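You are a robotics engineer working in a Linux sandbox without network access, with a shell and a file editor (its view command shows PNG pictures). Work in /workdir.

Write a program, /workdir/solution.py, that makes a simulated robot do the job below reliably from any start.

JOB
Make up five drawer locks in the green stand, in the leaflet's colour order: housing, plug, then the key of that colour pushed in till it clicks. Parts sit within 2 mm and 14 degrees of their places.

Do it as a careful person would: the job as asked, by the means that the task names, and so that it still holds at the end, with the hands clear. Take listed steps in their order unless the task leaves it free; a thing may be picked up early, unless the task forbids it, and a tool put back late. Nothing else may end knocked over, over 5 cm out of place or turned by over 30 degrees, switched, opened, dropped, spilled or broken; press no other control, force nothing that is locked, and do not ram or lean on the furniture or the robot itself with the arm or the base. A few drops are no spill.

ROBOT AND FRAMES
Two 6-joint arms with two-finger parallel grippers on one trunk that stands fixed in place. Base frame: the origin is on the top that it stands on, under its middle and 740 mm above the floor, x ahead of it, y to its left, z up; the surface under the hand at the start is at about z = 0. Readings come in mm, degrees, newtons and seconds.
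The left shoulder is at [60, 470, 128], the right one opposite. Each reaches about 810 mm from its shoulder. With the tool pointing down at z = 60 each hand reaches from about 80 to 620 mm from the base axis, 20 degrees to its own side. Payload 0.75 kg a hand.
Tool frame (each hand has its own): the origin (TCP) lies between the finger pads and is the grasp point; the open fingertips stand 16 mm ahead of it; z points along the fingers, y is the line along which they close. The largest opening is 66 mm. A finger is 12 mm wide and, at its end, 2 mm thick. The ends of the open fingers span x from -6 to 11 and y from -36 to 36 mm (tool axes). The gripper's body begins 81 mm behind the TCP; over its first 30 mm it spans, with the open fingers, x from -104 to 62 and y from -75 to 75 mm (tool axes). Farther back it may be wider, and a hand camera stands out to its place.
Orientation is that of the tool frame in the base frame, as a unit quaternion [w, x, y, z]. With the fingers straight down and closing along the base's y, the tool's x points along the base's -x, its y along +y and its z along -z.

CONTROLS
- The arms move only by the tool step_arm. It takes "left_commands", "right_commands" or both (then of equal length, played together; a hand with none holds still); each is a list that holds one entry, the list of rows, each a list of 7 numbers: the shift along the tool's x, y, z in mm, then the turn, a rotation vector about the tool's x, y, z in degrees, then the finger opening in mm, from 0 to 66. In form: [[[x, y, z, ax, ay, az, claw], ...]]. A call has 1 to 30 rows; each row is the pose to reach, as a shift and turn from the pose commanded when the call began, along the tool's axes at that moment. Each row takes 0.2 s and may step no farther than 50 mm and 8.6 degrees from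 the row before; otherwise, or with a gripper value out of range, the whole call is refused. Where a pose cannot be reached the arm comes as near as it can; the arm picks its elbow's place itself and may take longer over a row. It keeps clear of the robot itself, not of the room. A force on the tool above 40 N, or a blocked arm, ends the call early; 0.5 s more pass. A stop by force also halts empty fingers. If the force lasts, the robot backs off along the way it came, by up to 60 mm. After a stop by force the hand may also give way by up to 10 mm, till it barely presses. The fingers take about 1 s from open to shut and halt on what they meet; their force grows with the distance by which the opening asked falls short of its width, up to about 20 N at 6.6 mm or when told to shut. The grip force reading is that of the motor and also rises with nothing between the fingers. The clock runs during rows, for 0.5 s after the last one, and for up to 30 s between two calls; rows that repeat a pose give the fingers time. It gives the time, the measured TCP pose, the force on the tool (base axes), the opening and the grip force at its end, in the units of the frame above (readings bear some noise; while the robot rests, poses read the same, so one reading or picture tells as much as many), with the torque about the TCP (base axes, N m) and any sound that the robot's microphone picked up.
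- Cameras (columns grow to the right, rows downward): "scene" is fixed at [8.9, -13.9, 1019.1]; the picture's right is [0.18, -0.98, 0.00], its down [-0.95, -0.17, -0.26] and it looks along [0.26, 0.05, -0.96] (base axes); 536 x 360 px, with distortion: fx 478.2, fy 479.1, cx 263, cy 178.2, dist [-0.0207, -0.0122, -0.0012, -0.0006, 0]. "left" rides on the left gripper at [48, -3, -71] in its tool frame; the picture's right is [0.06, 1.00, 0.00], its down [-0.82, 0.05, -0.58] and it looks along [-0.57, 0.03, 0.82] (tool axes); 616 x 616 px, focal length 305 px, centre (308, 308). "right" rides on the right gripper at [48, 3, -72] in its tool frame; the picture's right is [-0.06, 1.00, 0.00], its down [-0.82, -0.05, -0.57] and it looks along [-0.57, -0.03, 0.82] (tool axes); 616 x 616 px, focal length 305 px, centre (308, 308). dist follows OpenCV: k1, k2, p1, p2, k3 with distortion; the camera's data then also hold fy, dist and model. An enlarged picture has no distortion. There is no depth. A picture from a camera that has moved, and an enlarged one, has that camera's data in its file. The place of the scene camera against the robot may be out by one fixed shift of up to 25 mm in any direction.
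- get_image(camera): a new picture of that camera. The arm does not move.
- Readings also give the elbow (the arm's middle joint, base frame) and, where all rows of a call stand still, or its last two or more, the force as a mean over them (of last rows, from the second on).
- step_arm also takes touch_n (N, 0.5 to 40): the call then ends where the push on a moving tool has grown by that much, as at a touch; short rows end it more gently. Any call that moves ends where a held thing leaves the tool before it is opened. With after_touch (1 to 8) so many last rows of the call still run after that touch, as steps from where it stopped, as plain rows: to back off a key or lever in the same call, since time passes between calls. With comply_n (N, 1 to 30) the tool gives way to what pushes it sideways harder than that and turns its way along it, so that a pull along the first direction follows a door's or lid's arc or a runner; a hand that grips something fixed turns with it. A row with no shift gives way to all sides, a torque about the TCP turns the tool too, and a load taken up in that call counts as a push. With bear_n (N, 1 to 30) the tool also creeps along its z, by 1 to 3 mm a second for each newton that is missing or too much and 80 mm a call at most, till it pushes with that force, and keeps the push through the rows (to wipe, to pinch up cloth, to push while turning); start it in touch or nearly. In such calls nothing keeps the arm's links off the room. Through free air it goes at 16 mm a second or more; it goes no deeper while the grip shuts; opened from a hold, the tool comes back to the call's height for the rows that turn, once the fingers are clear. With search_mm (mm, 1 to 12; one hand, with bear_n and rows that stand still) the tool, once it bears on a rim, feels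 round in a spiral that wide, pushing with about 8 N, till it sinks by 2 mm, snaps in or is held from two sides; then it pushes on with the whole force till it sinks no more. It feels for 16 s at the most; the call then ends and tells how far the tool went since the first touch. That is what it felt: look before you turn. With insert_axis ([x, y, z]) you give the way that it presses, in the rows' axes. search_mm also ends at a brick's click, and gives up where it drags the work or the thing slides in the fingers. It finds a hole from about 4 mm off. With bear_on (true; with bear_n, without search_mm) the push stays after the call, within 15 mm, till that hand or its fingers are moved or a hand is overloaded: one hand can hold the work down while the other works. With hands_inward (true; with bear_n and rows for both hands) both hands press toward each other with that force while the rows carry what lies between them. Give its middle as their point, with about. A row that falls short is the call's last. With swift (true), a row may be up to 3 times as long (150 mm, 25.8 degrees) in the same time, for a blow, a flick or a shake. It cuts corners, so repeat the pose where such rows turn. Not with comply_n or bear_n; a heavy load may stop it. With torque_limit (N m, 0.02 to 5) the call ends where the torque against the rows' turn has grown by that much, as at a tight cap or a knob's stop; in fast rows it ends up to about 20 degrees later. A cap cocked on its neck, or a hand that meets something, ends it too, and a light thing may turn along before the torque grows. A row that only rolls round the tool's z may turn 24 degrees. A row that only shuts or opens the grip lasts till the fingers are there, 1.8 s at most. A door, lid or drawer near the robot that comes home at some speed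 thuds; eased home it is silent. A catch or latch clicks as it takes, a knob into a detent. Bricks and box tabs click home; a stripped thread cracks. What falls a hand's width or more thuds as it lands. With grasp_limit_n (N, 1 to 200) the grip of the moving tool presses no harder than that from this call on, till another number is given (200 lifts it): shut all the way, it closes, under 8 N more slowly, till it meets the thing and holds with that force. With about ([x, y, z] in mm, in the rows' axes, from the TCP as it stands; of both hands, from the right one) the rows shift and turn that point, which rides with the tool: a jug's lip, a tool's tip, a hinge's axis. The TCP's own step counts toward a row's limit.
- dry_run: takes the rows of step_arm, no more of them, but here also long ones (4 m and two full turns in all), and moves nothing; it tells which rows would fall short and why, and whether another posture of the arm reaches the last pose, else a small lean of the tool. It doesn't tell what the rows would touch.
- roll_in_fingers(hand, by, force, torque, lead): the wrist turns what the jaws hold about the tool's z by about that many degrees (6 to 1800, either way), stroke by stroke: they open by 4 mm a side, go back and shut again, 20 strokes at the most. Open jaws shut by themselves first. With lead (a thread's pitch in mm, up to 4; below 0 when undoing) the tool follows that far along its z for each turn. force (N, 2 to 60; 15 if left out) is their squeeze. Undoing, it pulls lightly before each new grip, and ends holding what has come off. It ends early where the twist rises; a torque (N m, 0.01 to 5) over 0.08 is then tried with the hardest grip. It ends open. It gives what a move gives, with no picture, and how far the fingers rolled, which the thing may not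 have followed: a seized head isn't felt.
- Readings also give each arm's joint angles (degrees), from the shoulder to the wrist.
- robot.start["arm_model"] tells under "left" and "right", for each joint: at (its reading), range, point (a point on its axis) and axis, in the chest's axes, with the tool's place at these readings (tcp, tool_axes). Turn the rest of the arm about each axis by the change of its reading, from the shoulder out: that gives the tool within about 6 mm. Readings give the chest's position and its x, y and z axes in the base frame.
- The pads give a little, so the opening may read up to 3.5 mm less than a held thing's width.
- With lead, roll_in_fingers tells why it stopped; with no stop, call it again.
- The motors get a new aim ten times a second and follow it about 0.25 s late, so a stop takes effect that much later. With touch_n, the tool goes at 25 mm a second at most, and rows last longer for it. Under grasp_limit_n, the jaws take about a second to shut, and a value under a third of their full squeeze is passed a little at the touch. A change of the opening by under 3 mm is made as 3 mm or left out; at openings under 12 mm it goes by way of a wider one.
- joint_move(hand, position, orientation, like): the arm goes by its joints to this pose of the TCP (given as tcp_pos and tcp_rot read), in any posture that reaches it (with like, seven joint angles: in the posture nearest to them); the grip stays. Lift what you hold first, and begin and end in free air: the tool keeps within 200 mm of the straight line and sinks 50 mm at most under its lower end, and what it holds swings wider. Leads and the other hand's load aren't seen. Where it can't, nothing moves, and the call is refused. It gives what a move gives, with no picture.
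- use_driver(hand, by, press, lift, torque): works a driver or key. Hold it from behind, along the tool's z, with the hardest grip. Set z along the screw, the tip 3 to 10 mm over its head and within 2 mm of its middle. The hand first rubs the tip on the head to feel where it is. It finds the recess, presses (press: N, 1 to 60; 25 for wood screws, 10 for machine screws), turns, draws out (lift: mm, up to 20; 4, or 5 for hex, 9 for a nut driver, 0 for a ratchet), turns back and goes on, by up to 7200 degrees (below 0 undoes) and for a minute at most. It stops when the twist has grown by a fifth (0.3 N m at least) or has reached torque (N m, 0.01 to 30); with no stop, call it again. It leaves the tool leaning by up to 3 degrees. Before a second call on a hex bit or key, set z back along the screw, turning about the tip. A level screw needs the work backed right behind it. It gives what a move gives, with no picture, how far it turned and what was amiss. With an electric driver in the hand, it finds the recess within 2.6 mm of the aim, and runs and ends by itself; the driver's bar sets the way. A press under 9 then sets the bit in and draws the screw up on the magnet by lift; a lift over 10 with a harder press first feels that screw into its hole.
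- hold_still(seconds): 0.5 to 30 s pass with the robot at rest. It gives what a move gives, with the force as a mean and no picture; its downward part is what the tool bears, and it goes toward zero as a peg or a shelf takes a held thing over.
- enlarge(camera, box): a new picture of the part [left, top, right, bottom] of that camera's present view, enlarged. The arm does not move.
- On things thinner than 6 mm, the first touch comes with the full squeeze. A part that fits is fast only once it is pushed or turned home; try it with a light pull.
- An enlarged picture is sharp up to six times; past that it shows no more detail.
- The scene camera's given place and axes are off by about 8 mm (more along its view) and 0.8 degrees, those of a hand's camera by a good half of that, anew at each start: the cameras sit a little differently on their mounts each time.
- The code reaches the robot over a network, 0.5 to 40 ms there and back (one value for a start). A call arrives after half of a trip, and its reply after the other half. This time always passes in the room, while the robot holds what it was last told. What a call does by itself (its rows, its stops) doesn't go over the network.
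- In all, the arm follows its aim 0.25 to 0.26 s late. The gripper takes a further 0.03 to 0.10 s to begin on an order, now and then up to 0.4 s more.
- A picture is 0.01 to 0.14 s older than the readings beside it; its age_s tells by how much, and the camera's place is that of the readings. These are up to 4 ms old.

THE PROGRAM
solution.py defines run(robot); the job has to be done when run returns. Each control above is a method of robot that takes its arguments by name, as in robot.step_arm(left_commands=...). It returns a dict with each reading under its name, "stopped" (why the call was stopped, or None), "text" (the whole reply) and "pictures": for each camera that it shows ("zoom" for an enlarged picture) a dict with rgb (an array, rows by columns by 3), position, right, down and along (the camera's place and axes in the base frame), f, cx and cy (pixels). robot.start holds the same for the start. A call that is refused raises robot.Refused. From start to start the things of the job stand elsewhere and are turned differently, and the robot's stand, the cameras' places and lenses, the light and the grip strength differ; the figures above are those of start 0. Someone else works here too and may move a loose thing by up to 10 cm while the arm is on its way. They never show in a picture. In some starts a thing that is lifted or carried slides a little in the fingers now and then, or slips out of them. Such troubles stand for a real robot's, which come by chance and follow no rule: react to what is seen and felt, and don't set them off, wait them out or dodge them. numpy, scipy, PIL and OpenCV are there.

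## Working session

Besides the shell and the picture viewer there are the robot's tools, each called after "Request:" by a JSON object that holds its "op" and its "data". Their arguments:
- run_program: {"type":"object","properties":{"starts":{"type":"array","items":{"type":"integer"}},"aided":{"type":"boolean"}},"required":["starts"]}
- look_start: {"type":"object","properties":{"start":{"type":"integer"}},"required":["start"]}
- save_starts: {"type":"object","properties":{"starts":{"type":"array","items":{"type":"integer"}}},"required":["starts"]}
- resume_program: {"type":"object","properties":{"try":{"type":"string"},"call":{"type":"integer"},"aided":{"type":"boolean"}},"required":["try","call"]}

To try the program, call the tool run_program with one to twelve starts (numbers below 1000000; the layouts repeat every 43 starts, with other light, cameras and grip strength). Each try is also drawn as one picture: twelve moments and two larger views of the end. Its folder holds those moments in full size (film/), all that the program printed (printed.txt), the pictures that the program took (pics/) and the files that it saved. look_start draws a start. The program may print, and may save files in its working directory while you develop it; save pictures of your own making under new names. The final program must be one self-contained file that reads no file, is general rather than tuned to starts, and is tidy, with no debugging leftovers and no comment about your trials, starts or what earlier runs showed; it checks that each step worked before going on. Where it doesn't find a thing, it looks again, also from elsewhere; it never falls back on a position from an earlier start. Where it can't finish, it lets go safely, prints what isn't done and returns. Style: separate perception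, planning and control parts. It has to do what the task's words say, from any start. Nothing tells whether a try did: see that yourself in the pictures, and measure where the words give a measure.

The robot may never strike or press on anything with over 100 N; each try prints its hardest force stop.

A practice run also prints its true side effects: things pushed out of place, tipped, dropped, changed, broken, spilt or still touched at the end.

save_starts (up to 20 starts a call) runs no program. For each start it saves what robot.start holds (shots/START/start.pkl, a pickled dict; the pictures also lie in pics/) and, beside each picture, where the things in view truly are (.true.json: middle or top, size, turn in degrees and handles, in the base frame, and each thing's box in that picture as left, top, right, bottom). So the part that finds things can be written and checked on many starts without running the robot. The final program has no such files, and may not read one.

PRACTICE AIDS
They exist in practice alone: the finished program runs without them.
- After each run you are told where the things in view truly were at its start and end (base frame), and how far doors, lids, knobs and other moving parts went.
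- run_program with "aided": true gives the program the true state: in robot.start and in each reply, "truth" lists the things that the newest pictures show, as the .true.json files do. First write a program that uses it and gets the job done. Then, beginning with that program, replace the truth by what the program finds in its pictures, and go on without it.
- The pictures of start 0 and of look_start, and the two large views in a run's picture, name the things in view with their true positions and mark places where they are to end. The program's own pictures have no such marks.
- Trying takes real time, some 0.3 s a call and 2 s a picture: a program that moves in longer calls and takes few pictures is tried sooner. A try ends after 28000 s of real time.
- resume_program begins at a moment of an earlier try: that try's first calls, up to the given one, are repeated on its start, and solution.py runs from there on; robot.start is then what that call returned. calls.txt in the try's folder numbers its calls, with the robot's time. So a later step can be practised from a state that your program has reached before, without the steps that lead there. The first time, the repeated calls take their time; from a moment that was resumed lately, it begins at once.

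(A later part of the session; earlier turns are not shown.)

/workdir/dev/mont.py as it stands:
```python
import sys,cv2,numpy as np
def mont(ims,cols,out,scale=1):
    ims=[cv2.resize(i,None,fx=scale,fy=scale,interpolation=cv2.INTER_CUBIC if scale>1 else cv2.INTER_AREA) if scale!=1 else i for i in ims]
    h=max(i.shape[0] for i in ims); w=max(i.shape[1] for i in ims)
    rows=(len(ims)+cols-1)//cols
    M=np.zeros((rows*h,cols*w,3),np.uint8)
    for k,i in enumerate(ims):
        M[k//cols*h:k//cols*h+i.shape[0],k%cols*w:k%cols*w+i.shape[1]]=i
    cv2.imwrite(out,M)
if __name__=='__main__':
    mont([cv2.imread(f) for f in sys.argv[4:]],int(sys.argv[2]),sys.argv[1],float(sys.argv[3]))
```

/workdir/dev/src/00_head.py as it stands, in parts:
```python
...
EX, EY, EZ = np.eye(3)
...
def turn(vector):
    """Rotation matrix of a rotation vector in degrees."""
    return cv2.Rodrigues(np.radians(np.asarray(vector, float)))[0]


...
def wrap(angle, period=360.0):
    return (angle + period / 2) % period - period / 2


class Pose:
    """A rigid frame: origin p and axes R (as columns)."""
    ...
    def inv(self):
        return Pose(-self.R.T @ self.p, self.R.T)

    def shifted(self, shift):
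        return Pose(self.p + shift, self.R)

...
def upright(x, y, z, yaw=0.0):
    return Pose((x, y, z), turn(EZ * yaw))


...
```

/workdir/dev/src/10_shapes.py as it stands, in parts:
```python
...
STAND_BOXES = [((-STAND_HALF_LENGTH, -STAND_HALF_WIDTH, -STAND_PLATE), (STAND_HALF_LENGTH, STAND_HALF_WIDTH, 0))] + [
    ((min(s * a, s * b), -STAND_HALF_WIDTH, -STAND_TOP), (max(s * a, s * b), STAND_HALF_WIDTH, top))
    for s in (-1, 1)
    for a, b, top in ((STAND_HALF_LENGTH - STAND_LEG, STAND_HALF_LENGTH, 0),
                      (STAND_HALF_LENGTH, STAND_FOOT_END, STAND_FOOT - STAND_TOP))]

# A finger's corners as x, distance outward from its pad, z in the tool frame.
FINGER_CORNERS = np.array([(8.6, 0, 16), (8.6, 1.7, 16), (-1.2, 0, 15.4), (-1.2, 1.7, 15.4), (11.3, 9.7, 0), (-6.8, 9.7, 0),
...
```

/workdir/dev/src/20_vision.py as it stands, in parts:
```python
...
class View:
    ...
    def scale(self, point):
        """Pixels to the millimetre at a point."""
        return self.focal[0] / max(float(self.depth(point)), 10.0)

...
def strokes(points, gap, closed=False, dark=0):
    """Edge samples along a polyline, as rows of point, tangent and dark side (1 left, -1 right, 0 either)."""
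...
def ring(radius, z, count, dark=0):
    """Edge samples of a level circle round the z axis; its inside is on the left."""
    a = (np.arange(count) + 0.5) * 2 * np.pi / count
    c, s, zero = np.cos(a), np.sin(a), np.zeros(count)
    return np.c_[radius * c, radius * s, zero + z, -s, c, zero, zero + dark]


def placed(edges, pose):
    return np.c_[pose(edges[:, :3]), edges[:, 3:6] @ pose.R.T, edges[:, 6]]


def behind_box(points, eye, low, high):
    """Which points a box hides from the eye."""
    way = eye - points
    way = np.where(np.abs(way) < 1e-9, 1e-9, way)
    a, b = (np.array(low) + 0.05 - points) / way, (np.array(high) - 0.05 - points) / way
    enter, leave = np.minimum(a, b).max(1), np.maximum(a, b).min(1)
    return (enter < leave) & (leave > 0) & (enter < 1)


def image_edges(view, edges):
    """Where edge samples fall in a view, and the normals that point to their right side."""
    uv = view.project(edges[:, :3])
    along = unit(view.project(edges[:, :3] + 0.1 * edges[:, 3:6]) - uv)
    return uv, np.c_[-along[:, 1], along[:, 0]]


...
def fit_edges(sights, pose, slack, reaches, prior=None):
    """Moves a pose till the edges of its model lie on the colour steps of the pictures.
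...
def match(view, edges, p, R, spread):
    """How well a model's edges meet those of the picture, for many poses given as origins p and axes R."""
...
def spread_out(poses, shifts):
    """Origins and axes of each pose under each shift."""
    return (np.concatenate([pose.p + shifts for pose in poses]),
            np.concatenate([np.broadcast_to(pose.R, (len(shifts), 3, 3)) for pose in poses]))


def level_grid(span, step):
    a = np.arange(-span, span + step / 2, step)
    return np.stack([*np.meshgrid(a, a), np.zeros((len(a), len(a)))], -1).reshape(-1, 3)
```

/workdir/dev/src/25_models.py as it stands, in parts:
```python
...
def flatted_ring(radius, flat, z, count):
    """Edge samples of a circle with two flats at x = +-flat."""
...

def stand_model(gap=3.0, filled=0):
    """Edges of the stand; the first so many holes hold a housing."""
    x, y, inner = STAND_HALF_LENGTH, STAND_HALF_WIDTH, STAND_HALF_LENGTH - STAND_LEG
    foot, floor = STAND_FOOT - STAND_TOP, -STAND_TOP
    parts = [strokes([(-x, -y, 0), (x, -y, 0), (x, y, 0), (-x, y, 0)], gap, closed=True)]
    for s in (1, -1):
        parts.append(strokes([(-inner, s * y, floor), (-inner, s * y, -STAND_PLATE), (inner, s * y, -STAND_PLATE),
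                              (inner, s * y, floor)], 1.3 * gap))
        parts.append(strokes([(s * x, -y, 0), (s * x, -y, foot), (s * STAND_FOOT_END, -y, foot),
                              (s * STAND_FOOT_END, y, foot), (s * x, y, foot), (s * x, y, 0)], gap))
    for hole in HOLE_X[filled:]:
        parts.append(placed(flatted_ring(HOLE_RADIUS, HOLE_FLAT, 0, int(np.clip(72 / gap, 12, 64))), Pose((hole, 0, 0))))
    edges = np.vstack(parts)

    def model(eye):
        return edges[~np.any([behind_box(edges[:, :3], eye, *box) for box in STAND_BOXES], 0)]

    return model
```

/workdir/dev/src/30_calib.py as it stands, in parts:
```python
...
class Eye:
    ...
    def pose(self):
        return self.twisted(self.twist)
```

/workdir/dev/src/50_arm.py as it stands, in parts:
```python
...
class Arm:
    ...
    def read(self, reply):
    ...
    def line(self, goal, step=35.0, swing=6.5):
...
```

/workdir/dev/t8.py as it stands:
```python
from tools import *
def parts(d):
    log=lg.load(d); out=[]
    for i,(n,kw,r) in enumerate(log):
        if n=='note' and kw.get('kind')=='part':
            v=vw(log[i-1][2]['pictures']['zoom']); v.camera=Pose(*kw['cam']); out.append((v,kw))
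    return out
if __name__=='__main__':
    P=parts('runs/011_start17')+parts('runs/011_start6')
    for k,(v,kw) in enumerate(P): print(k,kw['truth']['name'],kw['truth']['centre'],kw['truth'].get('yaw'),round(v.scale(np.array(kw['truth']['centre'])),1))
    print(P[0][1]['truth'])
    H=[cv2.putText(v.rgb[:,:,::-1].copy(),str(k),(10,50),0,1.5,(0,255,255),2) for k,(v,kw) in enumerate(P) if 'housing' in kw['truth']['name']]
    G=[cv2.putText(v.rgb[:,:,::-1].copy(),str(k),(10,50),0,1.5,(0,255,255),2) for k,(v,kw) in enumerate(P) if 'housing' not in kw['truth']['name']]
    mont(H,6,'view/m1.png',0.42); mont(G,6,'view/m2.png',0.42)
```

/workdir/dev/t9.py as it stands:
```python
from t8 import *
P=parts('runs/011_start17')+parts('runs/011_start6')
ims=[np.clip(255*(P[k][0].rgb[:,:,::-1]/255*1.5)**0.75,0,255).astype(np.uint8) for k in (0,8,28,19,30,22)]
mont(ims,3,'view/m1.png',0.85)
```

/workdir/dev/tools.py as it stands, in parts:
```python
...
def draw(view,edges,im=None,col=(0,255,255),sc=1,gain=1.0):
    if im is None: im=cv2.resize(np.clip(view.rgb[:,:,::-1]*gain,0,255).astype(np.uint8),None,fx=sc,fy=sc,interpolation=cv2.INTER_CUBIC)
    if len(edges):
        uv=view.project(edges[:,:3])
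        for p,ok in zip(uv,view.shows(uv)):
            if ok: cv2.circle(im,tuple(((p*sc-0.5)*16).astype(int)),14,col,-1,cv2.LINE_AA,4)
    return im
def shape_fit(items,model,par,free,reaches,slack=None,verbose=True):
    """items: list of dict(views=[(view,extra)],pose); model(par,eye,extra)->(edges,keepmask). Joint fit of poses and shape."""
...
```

View /workdir/view/m1.png

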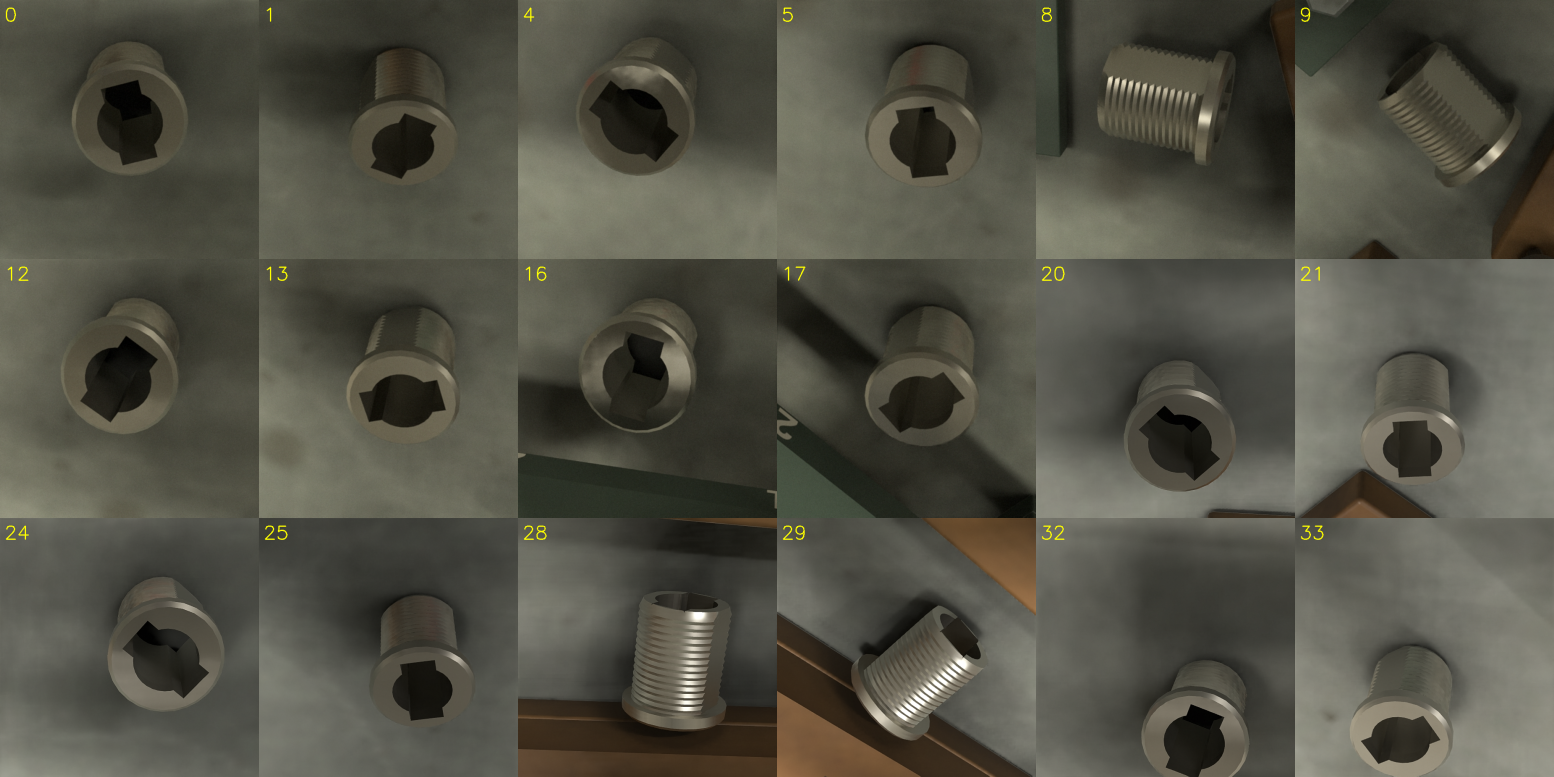

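```bash
cd /workdir && python3 dev/t9.py && echo ok
```

```text
ok
```

View /workdir/view/m1.png

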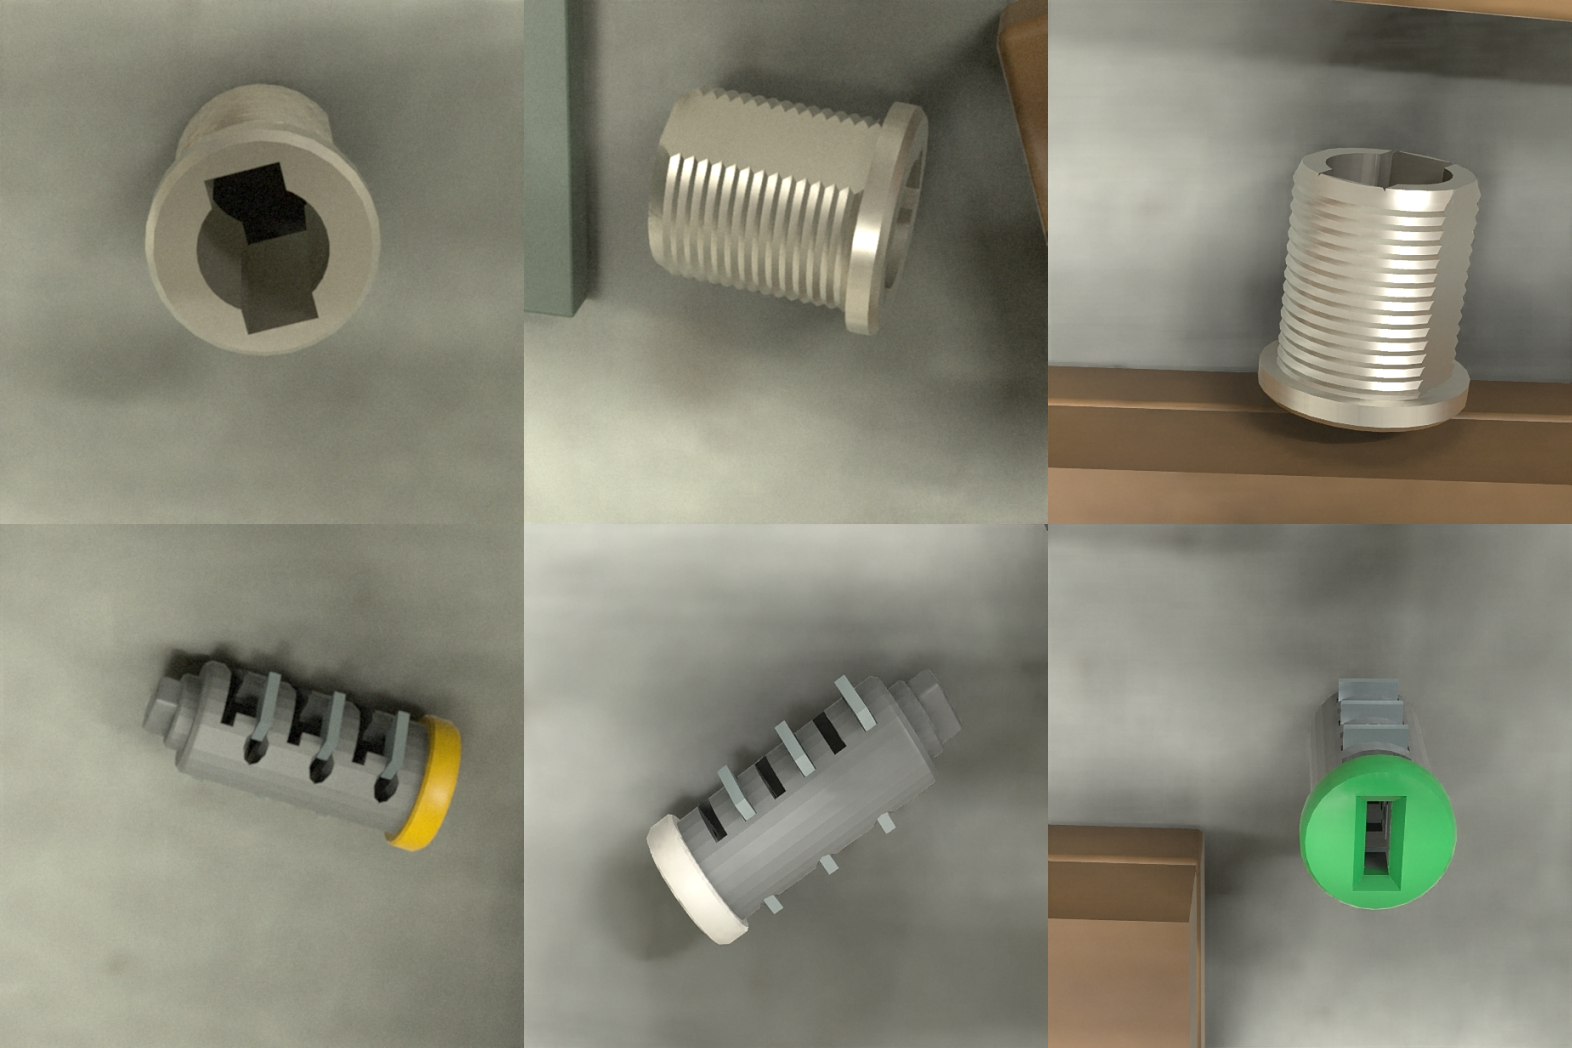

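```bash
cd /workdir && python3 - <<'E'
s=open('dev/src/20_vision.py').read()
a=s.index('def behind_box'); b=s.index('def image_edges')
s=s[:a]+'''def behind(points, eye, low, high, radius=None):
    """Which points a box hides from the eye; with a radius, the box is cut to a drum round the z axis."""
    way = eye - points
    way = np.where(np.abs(way) < 1e-9, 1e-9, way)
    a, b = (np.array(low) + 0.05 - points) / way, (np.array(high) - 0.05 - points) / way
    enter, leave = np.minimum(a, b).max(1), np.maximum(a, b).min(1)
    if radius is not None:
        square = (way[:, :2] ** 2).sum(1)
        nearest = -(points[:, :2] * way[:, :2]).sum(1) / square
        miss = ((points[:, :2] + nearest[:, None] * way[:, :2]) ** 2).sum(1)
        half = np.sqrt(np.maximum((radius - 0.05) ** 2 - miss, 0) / square)
        enter, leave = np.maximum(enter, nearest - half), np.minimum(leave, nearest + half)
    return (enter < leave) & (leave > 0) & (enter < 1)


'''+s[b:]
open('dev/src/20_vision.py','w').write(s)
s=open('dev/src/25_models.py').read().replace('behind_box','behind')
open('dev/src/25_models.py','w').write(s)
E
cat > dev/c_parts.py <<'E'
from t8 import *
P=parts('runs/011_start17')+parts('runs/011_start6')
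def drum(r,z0,z1,flat=99): return ((-flat,-r,z0),(flat,r,z1),r)
def sides(r,z0,z1,eye,n,flat=99):
    o=flatted_ring(r,flat,0,180)[:,:2]; d=o-eye[:2]; c=-eye[:2]
    a=np.arctan2(c[0]*d[:,1]-c[1]*d[:,0],d@c)
    return np.vstack([line((*o[k],z0),(*o[k],z1),n) for k in (a.argmin(),a.argmax())])
def poly(pts,ns,dark=0): return np.vstack([line(a,b,n,dark) for a,b,n in zip(pts,pts[1:]+pts[:1],ns)])
def bore(p,z):
    a0=np.arccos(p['nw']/p['br']); out=[]
    a=np.linspace(-a0,a0,17); a=(a[1:]+a[:-1])/2
    y0=p['br']*np.sin(a0)
    h=np.vstack([np.c_[p['br']*np.cos(a),p['br']*np.sin(a),0*a+z,-np.sin(a),np.cos(a),0*a,0*a+1],
       line((p['nw'],y0,z),(p['nw'],p['nl'],z),3,1),line((p['nw'],p['nl'],z),(-p['nw'],p['nl'],z),8,1),line((-p['nw'],p['nl'],z),(-p['nw'],y0,z),3,1)])
    return np.vstack([h,placed(h,upright(0,0,0,180))])
def hm(p,eye,ex):
    sol=[drum(p['tr'],-p['c'],0),drum(11.5,-p['t'],-p['c']),drum(p['r'],-p['h']+p['bc'],-p['t'],p['fl']),drum(p['r2'],-p['h'],-p['t'],p['fl'])]
    bb=bore(p,-p['h']); bb[:,6]*=-1
    yf=np.sqrt((p['r']-0.4)**2-p['fl']**2)
    e=np.vstack([bore(p,0),bb,ring(p['tr'],0,48),ring(11.5,-p['c'],48),ring(11.5,-p['t'],48),flatted_ring(p['r'],p['fl'],-p['h']+p['bc'],40),flatted_ring(p['r2'],p['fl'],-p['h'],40),
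        sides(p['r']-0.2,-p['h']+p['bc'],-p['t'],eye,16,p['fl'])]+[line((sx*p['fl'],sy*yf,-p['h']+1.5),(sx*p['fl'],sy*yf,-p['t']),10) for sx in(1,-1) for sy in (1,-1)])
    return e,~np.any([behind(e[:,:3],eye,*s) for s in sol[:2]]+[behind(e[:,:3],eye,*drum(p['r']-0.45,-p['h']+p['bc'],-p['t'],p['fl'])),behind(e[:,:3],eye,*sol[3])],0)
def rect(x,y,z,n,dark=0): return poly([(x,-y,z),(x,y,z),(-x,y,z),(-x,-y,z)],[n[0],n[1],n[0],n[1]],dark)
def pm(p,eye,ex):
    sol=[drum(p['tr'],-p['c'],0),drum(7.5,-p['t'],-p['c']),drum(p['r'],-p['l'],-p['t']),drum(p['r2'],-p['l2'],-p['l'])]
    ki=rect(p['ix'],p['iy'],-p['iz'],(12,4),1)
    w=[]
    for k in range(6):
        s=ex*(1 if k%2==0 else -1); z=-p['w0']-k*p['wp']; y0=np.sqrt(p['r']**2-p['wx']**2)+0.05
        for zz in (z+p['wt'],z-p['wt']):
            w+=[line((p['wx'],s*p['wy'],zz),(-p['wx'],s*p['wy'],zz),4),line((p['wx'],s*y0,zz),(p['wx'],s*p['wy'],zz),2),line((-p['wx'],s*y0,zz),(-p['wx'],s*p['wy'],zz),2)]
        sol.append(((-p['wx'],min(0,s*p['wy']),z-p['wt']),(p['wx'],max(0,s*p['wy']),z+p['wt'])))
    e=np.vstack([rect(p['ox'],p['oy'],0,(12,6)),ring(7.5,-p['c'],48),ring(7.5,-p['t'],48),ring(p['r'],-p['l'],36),ring(p['r2'],-p['l2'],24),sides(p['r'],-p['l'],-p['t'],eye,20),sides(7.5,-p['t'],-p['c'],eye,2),
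       rect(p['gx'],p['gy'],-33,(5,5))]+w)
    keep=~np.any([behind(e[:,:3],eye,*s) for s in sol],0)
    at=ki[:,:3]+(eye-ki[:,:3])*p['iz']/max(eye[2],1e-3)
    return np.vstack([e,ki]),np.r_[keep,(np.abs(at[:,0])<p['ox'])&(np.abs(at[:,1])<p['oy'])]
HP=dict(br=6.5,nw=3.5,nl=7.9,tr=10.7,c=0.8,t=3,r=9.3,fl=8.1,h=24,bc=1.2,r2=8.2)
PP=dict(tr=6.8,c=0.8,t=3,r=6,l=28,r2=4,l2=30.5,ix=1.0,iy=3.7,iz=1.0,ox=2.3,oy=4.5,w0=7,wp=3.5,wx=2.8,wy=7.4,wt=0.5,gx=2.5,gy=2.5)
def start_pose(v,kw,model,par,ex):
    t=kw['truth']; h=12 if 'housing' in t['name'] else 16.5; c=np.array(t['centre'])
    if t['tilt']<10: rough=[upright(*c+[0,0,h],t['yaw'])]
    else:
        rough=[]
        for az in range(0,360,10):
            for roll in range(0,360,20):
                R=turn(EZ*az)@turn(EY*t['tilt'])@turn(EZ*roll); rough.append(Pose(c+R[:,2]*h,R))
    best=None; sh=level_grid(12,1.5 if t['tilt']<10 else 3); sc=[]
    for r in rough:
        e,k=model(par,r.inv()(v.camera.p),ex); s=match(v,e[k],*spread_out([r],sh),(1.2 if t['tilt']<10 else 2)*v.scale(c)); sc.append((s.max(),r.shifted(sh[s.argmax()])))
    sc.sort(key=lambda x:-x[0])
    def m(eye):
        e,k=model(par,eye,ex); return e[k]
    sl=[3,3,1.5,0.5,0.5,3] if t['tilt']<10 else [3,3,1.5,10,10,10]
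    return max([fit_edges([(v,m)],p,sl,[2,1.5,1,0.7,0.5,0.3]) for _,p in sc[:25]],key=lambda f:f.score)
if __name__=='__main__':
  for kind,model,par,free,out in (('housing',hm,HP,['br','nw','nl','tr','c','t','r','fl','h','bc','r2'],'m1'),('plug',pm,PP,['c','t','r','l','r2','l2','ix','iy','iz','ox','oy','w0','wp','wx','wy','wt','gx','gy'],'m2')):
    items=[]
    for k,(v,kw) in enumerate(P):
        if kind not in kw['truth']['name']: continue
        f,ex=max([(start_pose(v,kw,model,par,ex),ex) for ex in ((1,-1) if kind=='plug' and kw['truth']['tilt']<10 else (1,))],key=lambda x:x[0].score)
        print(k,ex,'%.2f'%f.score,f.pose.p,end='; ')
        items.append(dict(views=[(v,ex)],pose=f.pose,prior=f.pose,slack=[3,3,2,1,1,5] if kw['truth']['tilt']<10 else [3,3,2,10,10,10],k=k))
    print()
    par=shape_fit(items,model,par,free,[0.8,0.8,0.6,0.6,0.5,0.4,0.4,0.3,0.3,0.3])
    ims=[]
    for it in items:
        if it['k'] in (0,1,8,9,28,29,18,19,30,31,22,35):
            v,ex=it['views'][0]; e,k=model(par,it['pose'].inv()(v.camera.p),ex); ims.append(draw(v,placed(e[k],it['pose']),gain=1.6)[60:560,60:560])
    mont(ims,3,'view/%s.png'%out,1)
E
python3 dev/c_parts.py
```

```text
0 1 0.51 [338.36 319.14  20.94]; 1 1 0.37 [338.22 319.34  22.18]; 4 1 0.51 [107.18  81.56  23.89]; 5 1 0.46 [106.99  82.25  23.51]; 8 1 0.45 [210.8  107.01  12.82]; 9 1 0.36 [210.78 107.28  10.87]; 12 1 0.47 [298.37  56.91  22.17]; 13 1 0.44 [298.54  57.19  22.07]; 16 1 0.54 [176.13 -11.3   23.14]; 17 1 0.45 [175.98 -10.41  23.25]; 20 1 0.54 [148.28 225.    23.04]; 21 1 0.41 [148.11 224.68  24.  ]; 24 1 0.55 [279.89 478.92  23.57]; 25 1 0.37 [278.86 478.21  23.96]; 28 1 0.44 [261.74 349.47  11.04]; 29 1 0.48 [262.22 349.12  10.88]; 32 1 0.60 [318.54   8.87  22.39]; 33 1 0.12 [317.16   8.18  21.24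]; 
score 0.65 br=6.46(0.01) nw=3.65(0.01) nl=8.09(0.01) tr=10.67(0.01) c=0.84(0.01) t=3.11(0.02) r=9.77(0.01) fl=8.52(0.01) h=24.25(0.03) bc=1.75(0.02) r2=8.93(0.02)
2 1 0.43 [225.93 329.19  30.04]; 3 1 0.34 [224.57 328.61  32.44]; 6 1 0.39 [180.49 209.86  45.45]; 7 1 0.38 [179.84 208.85  45.59]; 10 -1 0.43 [223.3  137.6   43.42]; 11 -1 0.40 [222.45 136.94  44.75]; 14 -1 0.40 [83.84  4.73 30.58]; 15 -1 0.47 [83.56  5.34 31.2 ]; 18 1 0.34 [ 98.32 346.29   8.3 ]; 19 1 0.30 [ 97.82 345.72   8.44]; 22 1 0.46 [249.65 428.97  30.97]; 23 1 0.33 [248.06 427.65  34.12]; 26 1 0.38 [214.8  167.99  39.08]; 27 -1 0.37 [215.25 168.54  38.13]; 30 1 0.31 [122.37 362.12  11.19]; 31 1 0.34 [144.58 341.55   9.96]; 34 -1 0.39 [205.07 447.14  31.  ]; 35 -1 0.36 [205.46 447.65  30.46]; 36 1 0.44 [287.14 190.5   31.13]; 37 1 0.40 [285.16 189.4   34.  ]; 
score 0.61 c=1.65(0.02) t=3.62(0.02) r=6.21(0.01) l=28.71(0.04) r2=3.79(0.07) l2=30.88(0.04) ix=1.17(0.01) iy=3.77(0.01) iz=1.38(0.02) ox=2.32(0.01) oy=4.85(0.01) w0=7.54(0.03) wp=3.59(0.01) wx=3.18(0.01) wy=7.57(0.01) wt=0.61(0.01) gx=2.52(0.08) gy=2.63(0.09)
```

```bash
cd /workdir && python3 dev/mont.py view/m3.png 1 0.8 view/m1.png view/m2.png
```

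```text
(no output)
```

View /workdir/view/m3.png

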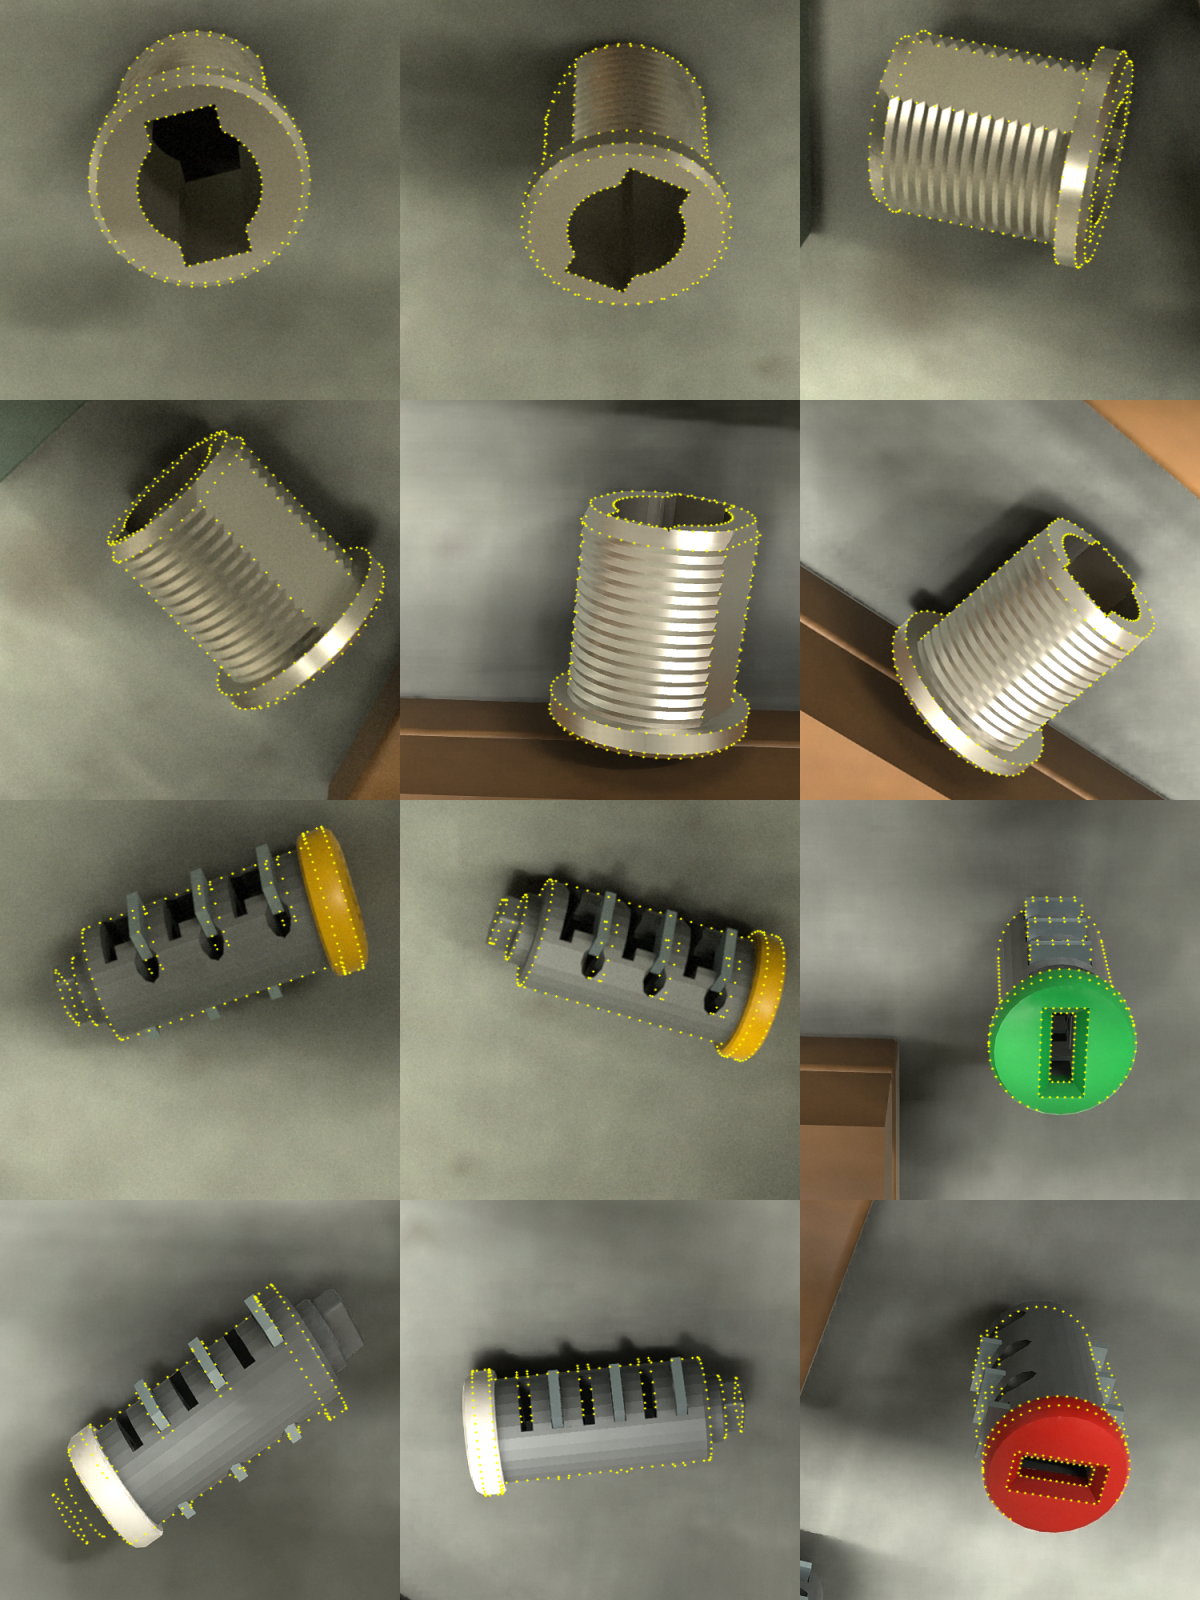

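```bash
cd /workdir
python3 - <<'E'
s=open('dev/src/10_shapes.py').read()
s=s.replace('''# A finger's corners''','''# A part's frame lies in the middle of its top, with z up its axis and y along its notches, keyway or bow.
FLANGE_RADIUS, FLANGE_THICK, FLANGE_CHAMFER = 11.4, 3.05, 0.83
HOUSING_RADIUS, HOUSING_FLAT, HOUSING_LENGTH = 9.65, 8.42, 24.0
BORE_RADIUS, NOTCH_HALF_WIDTH, NOTCH_END = 6.4, 3.62, 8.0
CAP_RADIUS, CAP_THICK, CAP_ROUNDING = 7.5, 3.6, 1.5
PLUG_RADIUS, PLUG_BODY_END, PLUG_LENGTH = 6.2, 28.7, 33.0
KEYWAY_MOUTH, KEYWAY, KEYWAY_CHAMFER = (2.32, 4.85), (1.17, 3.77), 1.4
WAFER_Z, WAFER_HALF_WIDTH, WAFER_END, WAFER_HALF_THICK = -7.54 - 3.59 * np.arange(6), 3.18, 7.57, 0.6

# A finger's corners''')
open('dev/src/10_shapes.py','w').write(s)
s=open('dev/src/25_models.py').read()
s=s.replace('''        return edges[~np.any([behind(edges[:, :3], eye, *box) for box in STAND_BOXES], 0)]

    return model''','''        return in_sight(edges, eye, STAND_BOXES)

    return model


def notched_bore(z, gap, dark):
    arc = np.linspace(-1, 1, 15) * np.arccos(NOTCH_HALF_WIDTH / BORE_RADIUS)
    half = np.vstack([BORE_RADIUS * np.c_[np.cos(arc), np.sin(arc)], [(NOTCH_HALF_WIDTH, NOTCH_END), (-NOTCH_HALF_WIDTH, NOTCH_END)]])
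    return strokes(np.c_[np.vstack([half, -half]), np.full(2 * len(half), z)], gap, closed=True, dark=dark)


def housing_model(gap=1.0, seated=False):
    top, count = FLANGE_RADIUS - FLANGE_CHAMFER, int(48 / gap)
    solids = [drum(top, -FLANGE_CHAMFER, 0), drum(FLANGE_RADIUS, -FLANGE_THICK, -FLANGE_CHAMFER)]
    parts = [notched_bore(0, 0.7 * gap, 1), ring(FLANGE_RADIUS, -FLANGE_CHAMFER, count), ring(FLANGE_RADIUS, -FLANGE_THICK, count),
             ring(top, 0, count // 2)]
    neck, end = 1.7 - HOUSING_LENGTH, HOUSING_RADIUS - 0.85
    if not seated:
        solids += [drum(HOUSING_RADIUS - 0.45, neck, -FLANGE_THICK, HOUSING_FLAT), drum(end, -HOUSING_LENGTH, neck, HOUSING_FLAT)]
        parts += [notched_bore(-HOUSING_LENGTH, gap, -1), flatted_ring(HOUSING_RADIUS, HOUSING_FLAT, neck, count // 2),
                  flatted_ring(end, HOUSING_FLAT, -HOUSING_LENGTH, count)]
        y = np.sqrt((HOUSING_RADIUS - 0.4) ** 2 - HOUSING_FLAT ** 2)
        parts += [strokes([(sx * HOUSING_FLAT, sy * y, neck), (sx * HOUSING_FLAT, sy * y, -FLANGE_THICK)], 2.5 * gap)
                  for sx in (1, -1) for sy in (1, -1)]
    edges = np.vstack(parts)

    def model(eye):
        sides = [] if seated else [flanks(HOUSING_RADIUS - 0.2, neck, -FLANGE_THICK, eye, 1.3 * gap, HOUSING_FLAT)]
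        return in_sight(np.vstack([edges, *sides]), eye, solids)

    return model


def plug_model(gap=1.0, seated=False):
    count = int(48 / gap)
    solids = [drum(CAP_RADIUS - 0.3, -CAP_THICK, -CAP_ROUNDING)]
    parts = [rectangle(*KEYWAY_MOUTH, 0, 0.8 * gap), ring(CAP_RADIUS, -CAP_THICK, count)]
    if not seated:
        step = PLUG_BODY_END + 2.2
        solids += [drum(PLUG_RADIUS, -PLUG_BODY_END, -CAP_THICK), drum(3.8, -step, -PLUG_BODY_END)]
        parts += [ring(PLUG_RADIUS, -PLUG_BODY_END, count // 2), ring(3.8, -step, count // 4), rectangle(2.5, 2.5, -PLUG_LENGTH, 1.5 * gap)]
        x, root = WAFER_HALF_WIDTH, np.sqrt(PLUG_RADIUS ** 2 - WAFER_HALF_WIDTH ** 2) + 0.05
        for k, z in enumerate(WAFER_Z):
            s = (-1) ** k
            solids.append(((-x, min(0, s * WAFER_END), z - WAFER_HALF_THICK), (x, max(0, s * WAFER_END), z + WAFER_HALF_THICK)))
            for face in (z - WAFER_HALF_THICK, z + WAFER_HALF_THICK):
                parts.append(strokes([(x, s * root, face), (x, s * WAFER_END, face), (-x, s * WAFER_END, face), (-x, s * root, face)], 2.2 * gap))
    edges, slot = np.vstack(parts), rectangle(*KEYWAY, -KEYWAY_CHAMFER, 0.7 * gap, dark=1)

    def model(eye):
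        at_mouth = slot[:, :2] + (eye[:2] - slot[:, :2]) * KEYWAY_CHAMFER / max(eye[2], 1e-3)
        sides = [] if seated else [flanks(PLUG_RADIUS, -PLUG_BODY_END, -CAP_THICK, eye, 1.3 * gap)]
        return np.vstack([slot[np.all(np.abs(at_mouth) < KEYWAY_MOUTH, 1)], limb(CAP_RADIUS, CAP_ROUNDING, eye, count),
                          in_sight(np.vstack([edges, *sides]), eye, solids)])

    return model''')
s=s.replace('''def stand_model(''','''def rectangle(x, y, z, gap, dark=0):
    return strokes([(x, -y, z), (x, y, z), (-x, y, z), (-x, -y, z)], gap, closed=True, dark=dark)


def drum(radius, low, high, flat=None):
    return (-(flat or radius), -radius, low), (flat or radius, radius, high), radius


def in_sight(edges, eye, solids):
    return edges[~np.any([behind(edges[:, :3], eye, *solid) for solid in solids], 0)]


def flanks(radius, low, high, eye, gap, flat=np.inf):
    """The two straight sides of a drum's outline."""
    rim = flatted_ring(radius, flat, 0, 120)[:, :2]
    way = rim - eye[:2]
    bearing = np.arctan2(eye[1] * way[:, 0] - eye[0] * way[:, 1], -way @ eye[:2])
    return np.vstack([strokes([(*rim[k], low), (*rim[k], high)], gap) for k in (bearing.argmin(), bearing.argmax())])


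def limb(radius, rounding, eye, count):
    """The outline of a drum's rounded top edge."""
    edges = ring(radius, 0, count)
    out, sight = edges[:, :3] / radius, eye - edges[:, :3]
    slope = np.arctan(-(out * sight).sum(1) / np.where(np.abs(sight[:, 2]) < 1e-3, 1e-3, sight[:, 2]))[:, None]
    edges[:, :3] += rounding * ((np.cos(slope) - 1) * out + (np.sin(slope) - 1) * EZ)
    return edges[slope[:, 0] > 0]


def stand_model(''')
open('dev/src/25_models.py','w').write(s)
E
cat > dev/t9.py <<'E'
from t8 import *
import time
P=parts('runs/011_start17')+parts('runs/011_start6')
def find_upright(v,coarse,fine,guess,span,period=180):
    starts=[]; sh=level_grid(span,1.2)
    for yaw in range(0,period,12):
        pose=upright(*guess,yaw); s=match(v,coarse(pose.inv()(v.camera.p)),*spread_out([pose],sh),1.2*v.scale(guess))
        starts.append((s.max(),pose.shifted(sh[s.argmax()])))
    starts.sort(key=lambda x:-x[0])
    return max([fit_edges([(v,fine)],p,[3,3,3,0.7,0.7,8],[1.5,1,0.7,0.5,0.3,0.3]) for _,p in starts[:4]],key=lambda f:f.score)
ims=[]
for k,(v,kw) in enumerate(P):
    t=kw['truth']
    if t['tilt']>10: continue
    H='housing' in t['name']; m=housing_model if H else plug_model; t0=time.time()
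    f=find_upright(v,m(2.0),m(),np.array(t['centre'])+[0,0,12 if H else 16.5],18,180 if H else 360)
    print(k,t['name'][:8],'%.2f'%f.score,f.count,f.pose.p-t['centre'],'%.1f'%wrap(f.pose.yaw-t['yaw'],180 if H else 360),'%.1f'%(time.time()-t0))
E
python3 dev/t9.py
```

```text
0 drawer l 0.65 190 [-5.17 -0.9  10.35] 0.5 0.2
1 drawer l 0.59 224 [-5.01 -0.86 10.56] 0.5 0.2
2 green-ca 0.59 178 [-3.69 -0.77 12.69] 0.2 0.2
3 green-ca 0.62 172 [-3.98  0.04 13.59] -0.0 0.2
4 drawer l 0.65 197 [-6.17 -1.29 12.73] -0.4 0.2
5 drawer l 0.65 220 [-6.52 -1.14 12.46] -0.4 0.2
6 blue-cap 0.64 173 [-4.77 -1.21 15.08] 0.1 0.2
7 blue-cap 0.66 162 [-4.13  0.07 13.81] 0.4 0.3
10 white-ca 0.70 174 [-5.5  -1.38 14.46] 0.2 0.3
11 white-ca 0.69 187 [-5.39 -0.71 14.31] 0.2 0.3
12 drawer l 0.65 193 [-6.17 -0.9  11.61] 0.5 0.2
13 drawer l 0.59 219 [-5.92 -1.18 10.95] 0.4 0.2
14 red-capp 0.56 172 [-5.17 -1.26 14.28] 0.2 0.3
15 red-capp 0.63 186 [-5.06 -0.46 13.98] 0.4 0.3
16 drawer l 0.64 185 [-6.26 -1.1  12.25] -0.0 0.2
17 drawer l 0.63 220 [-6.47 -0.76 12.06] -0.2 0.2
20 drawer l 0.69 203 [ 6.72  2.96 12.22] 2.4 0.2
21 drawer l 0.67 225 [ 7.16  2.66 11.94] 2.5 0.3
22 green-ca 0.64 180 [-0.01  6.06 13.78] 3.0 0.3
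23 green-ca 0.61 184 [ 0.16  6.72 14.28] 2.9 0.3
24 drawer l 0.66 194 [-2.53  6.84 12.56] 2.0 0.2
25 drawer l 0.66 225 [-3.2   6.09 12.1 ] 1.9 0.2
26 blue-cap 0.69 173 [ 9.93  5.27 14.46] 2.9 0.3
27 blue-cap 0.63 185 [10.29  6.59 14.06] 2.7 0.3
32 drawer l 0.77 191 [14.88  8.97 11.7 ] 2.0 0.2
33 drawer l 0.64 217 [15.3   8.28 11.45] 2.0 0.2
34 red-capp 0.67 154 [-0.86  4.16 14.47] 2.1 0.3
35 red-capp 0.62 173 [-0.34  4.76 13.71] 2.2 0.3
36 yellow-c 0.69 171 [ 9.33  7.57 14.22] 2.2 0.3
37 yellow-c 0.64 183 [ 9.4   8.71 14.11] 1.9 0.3
```

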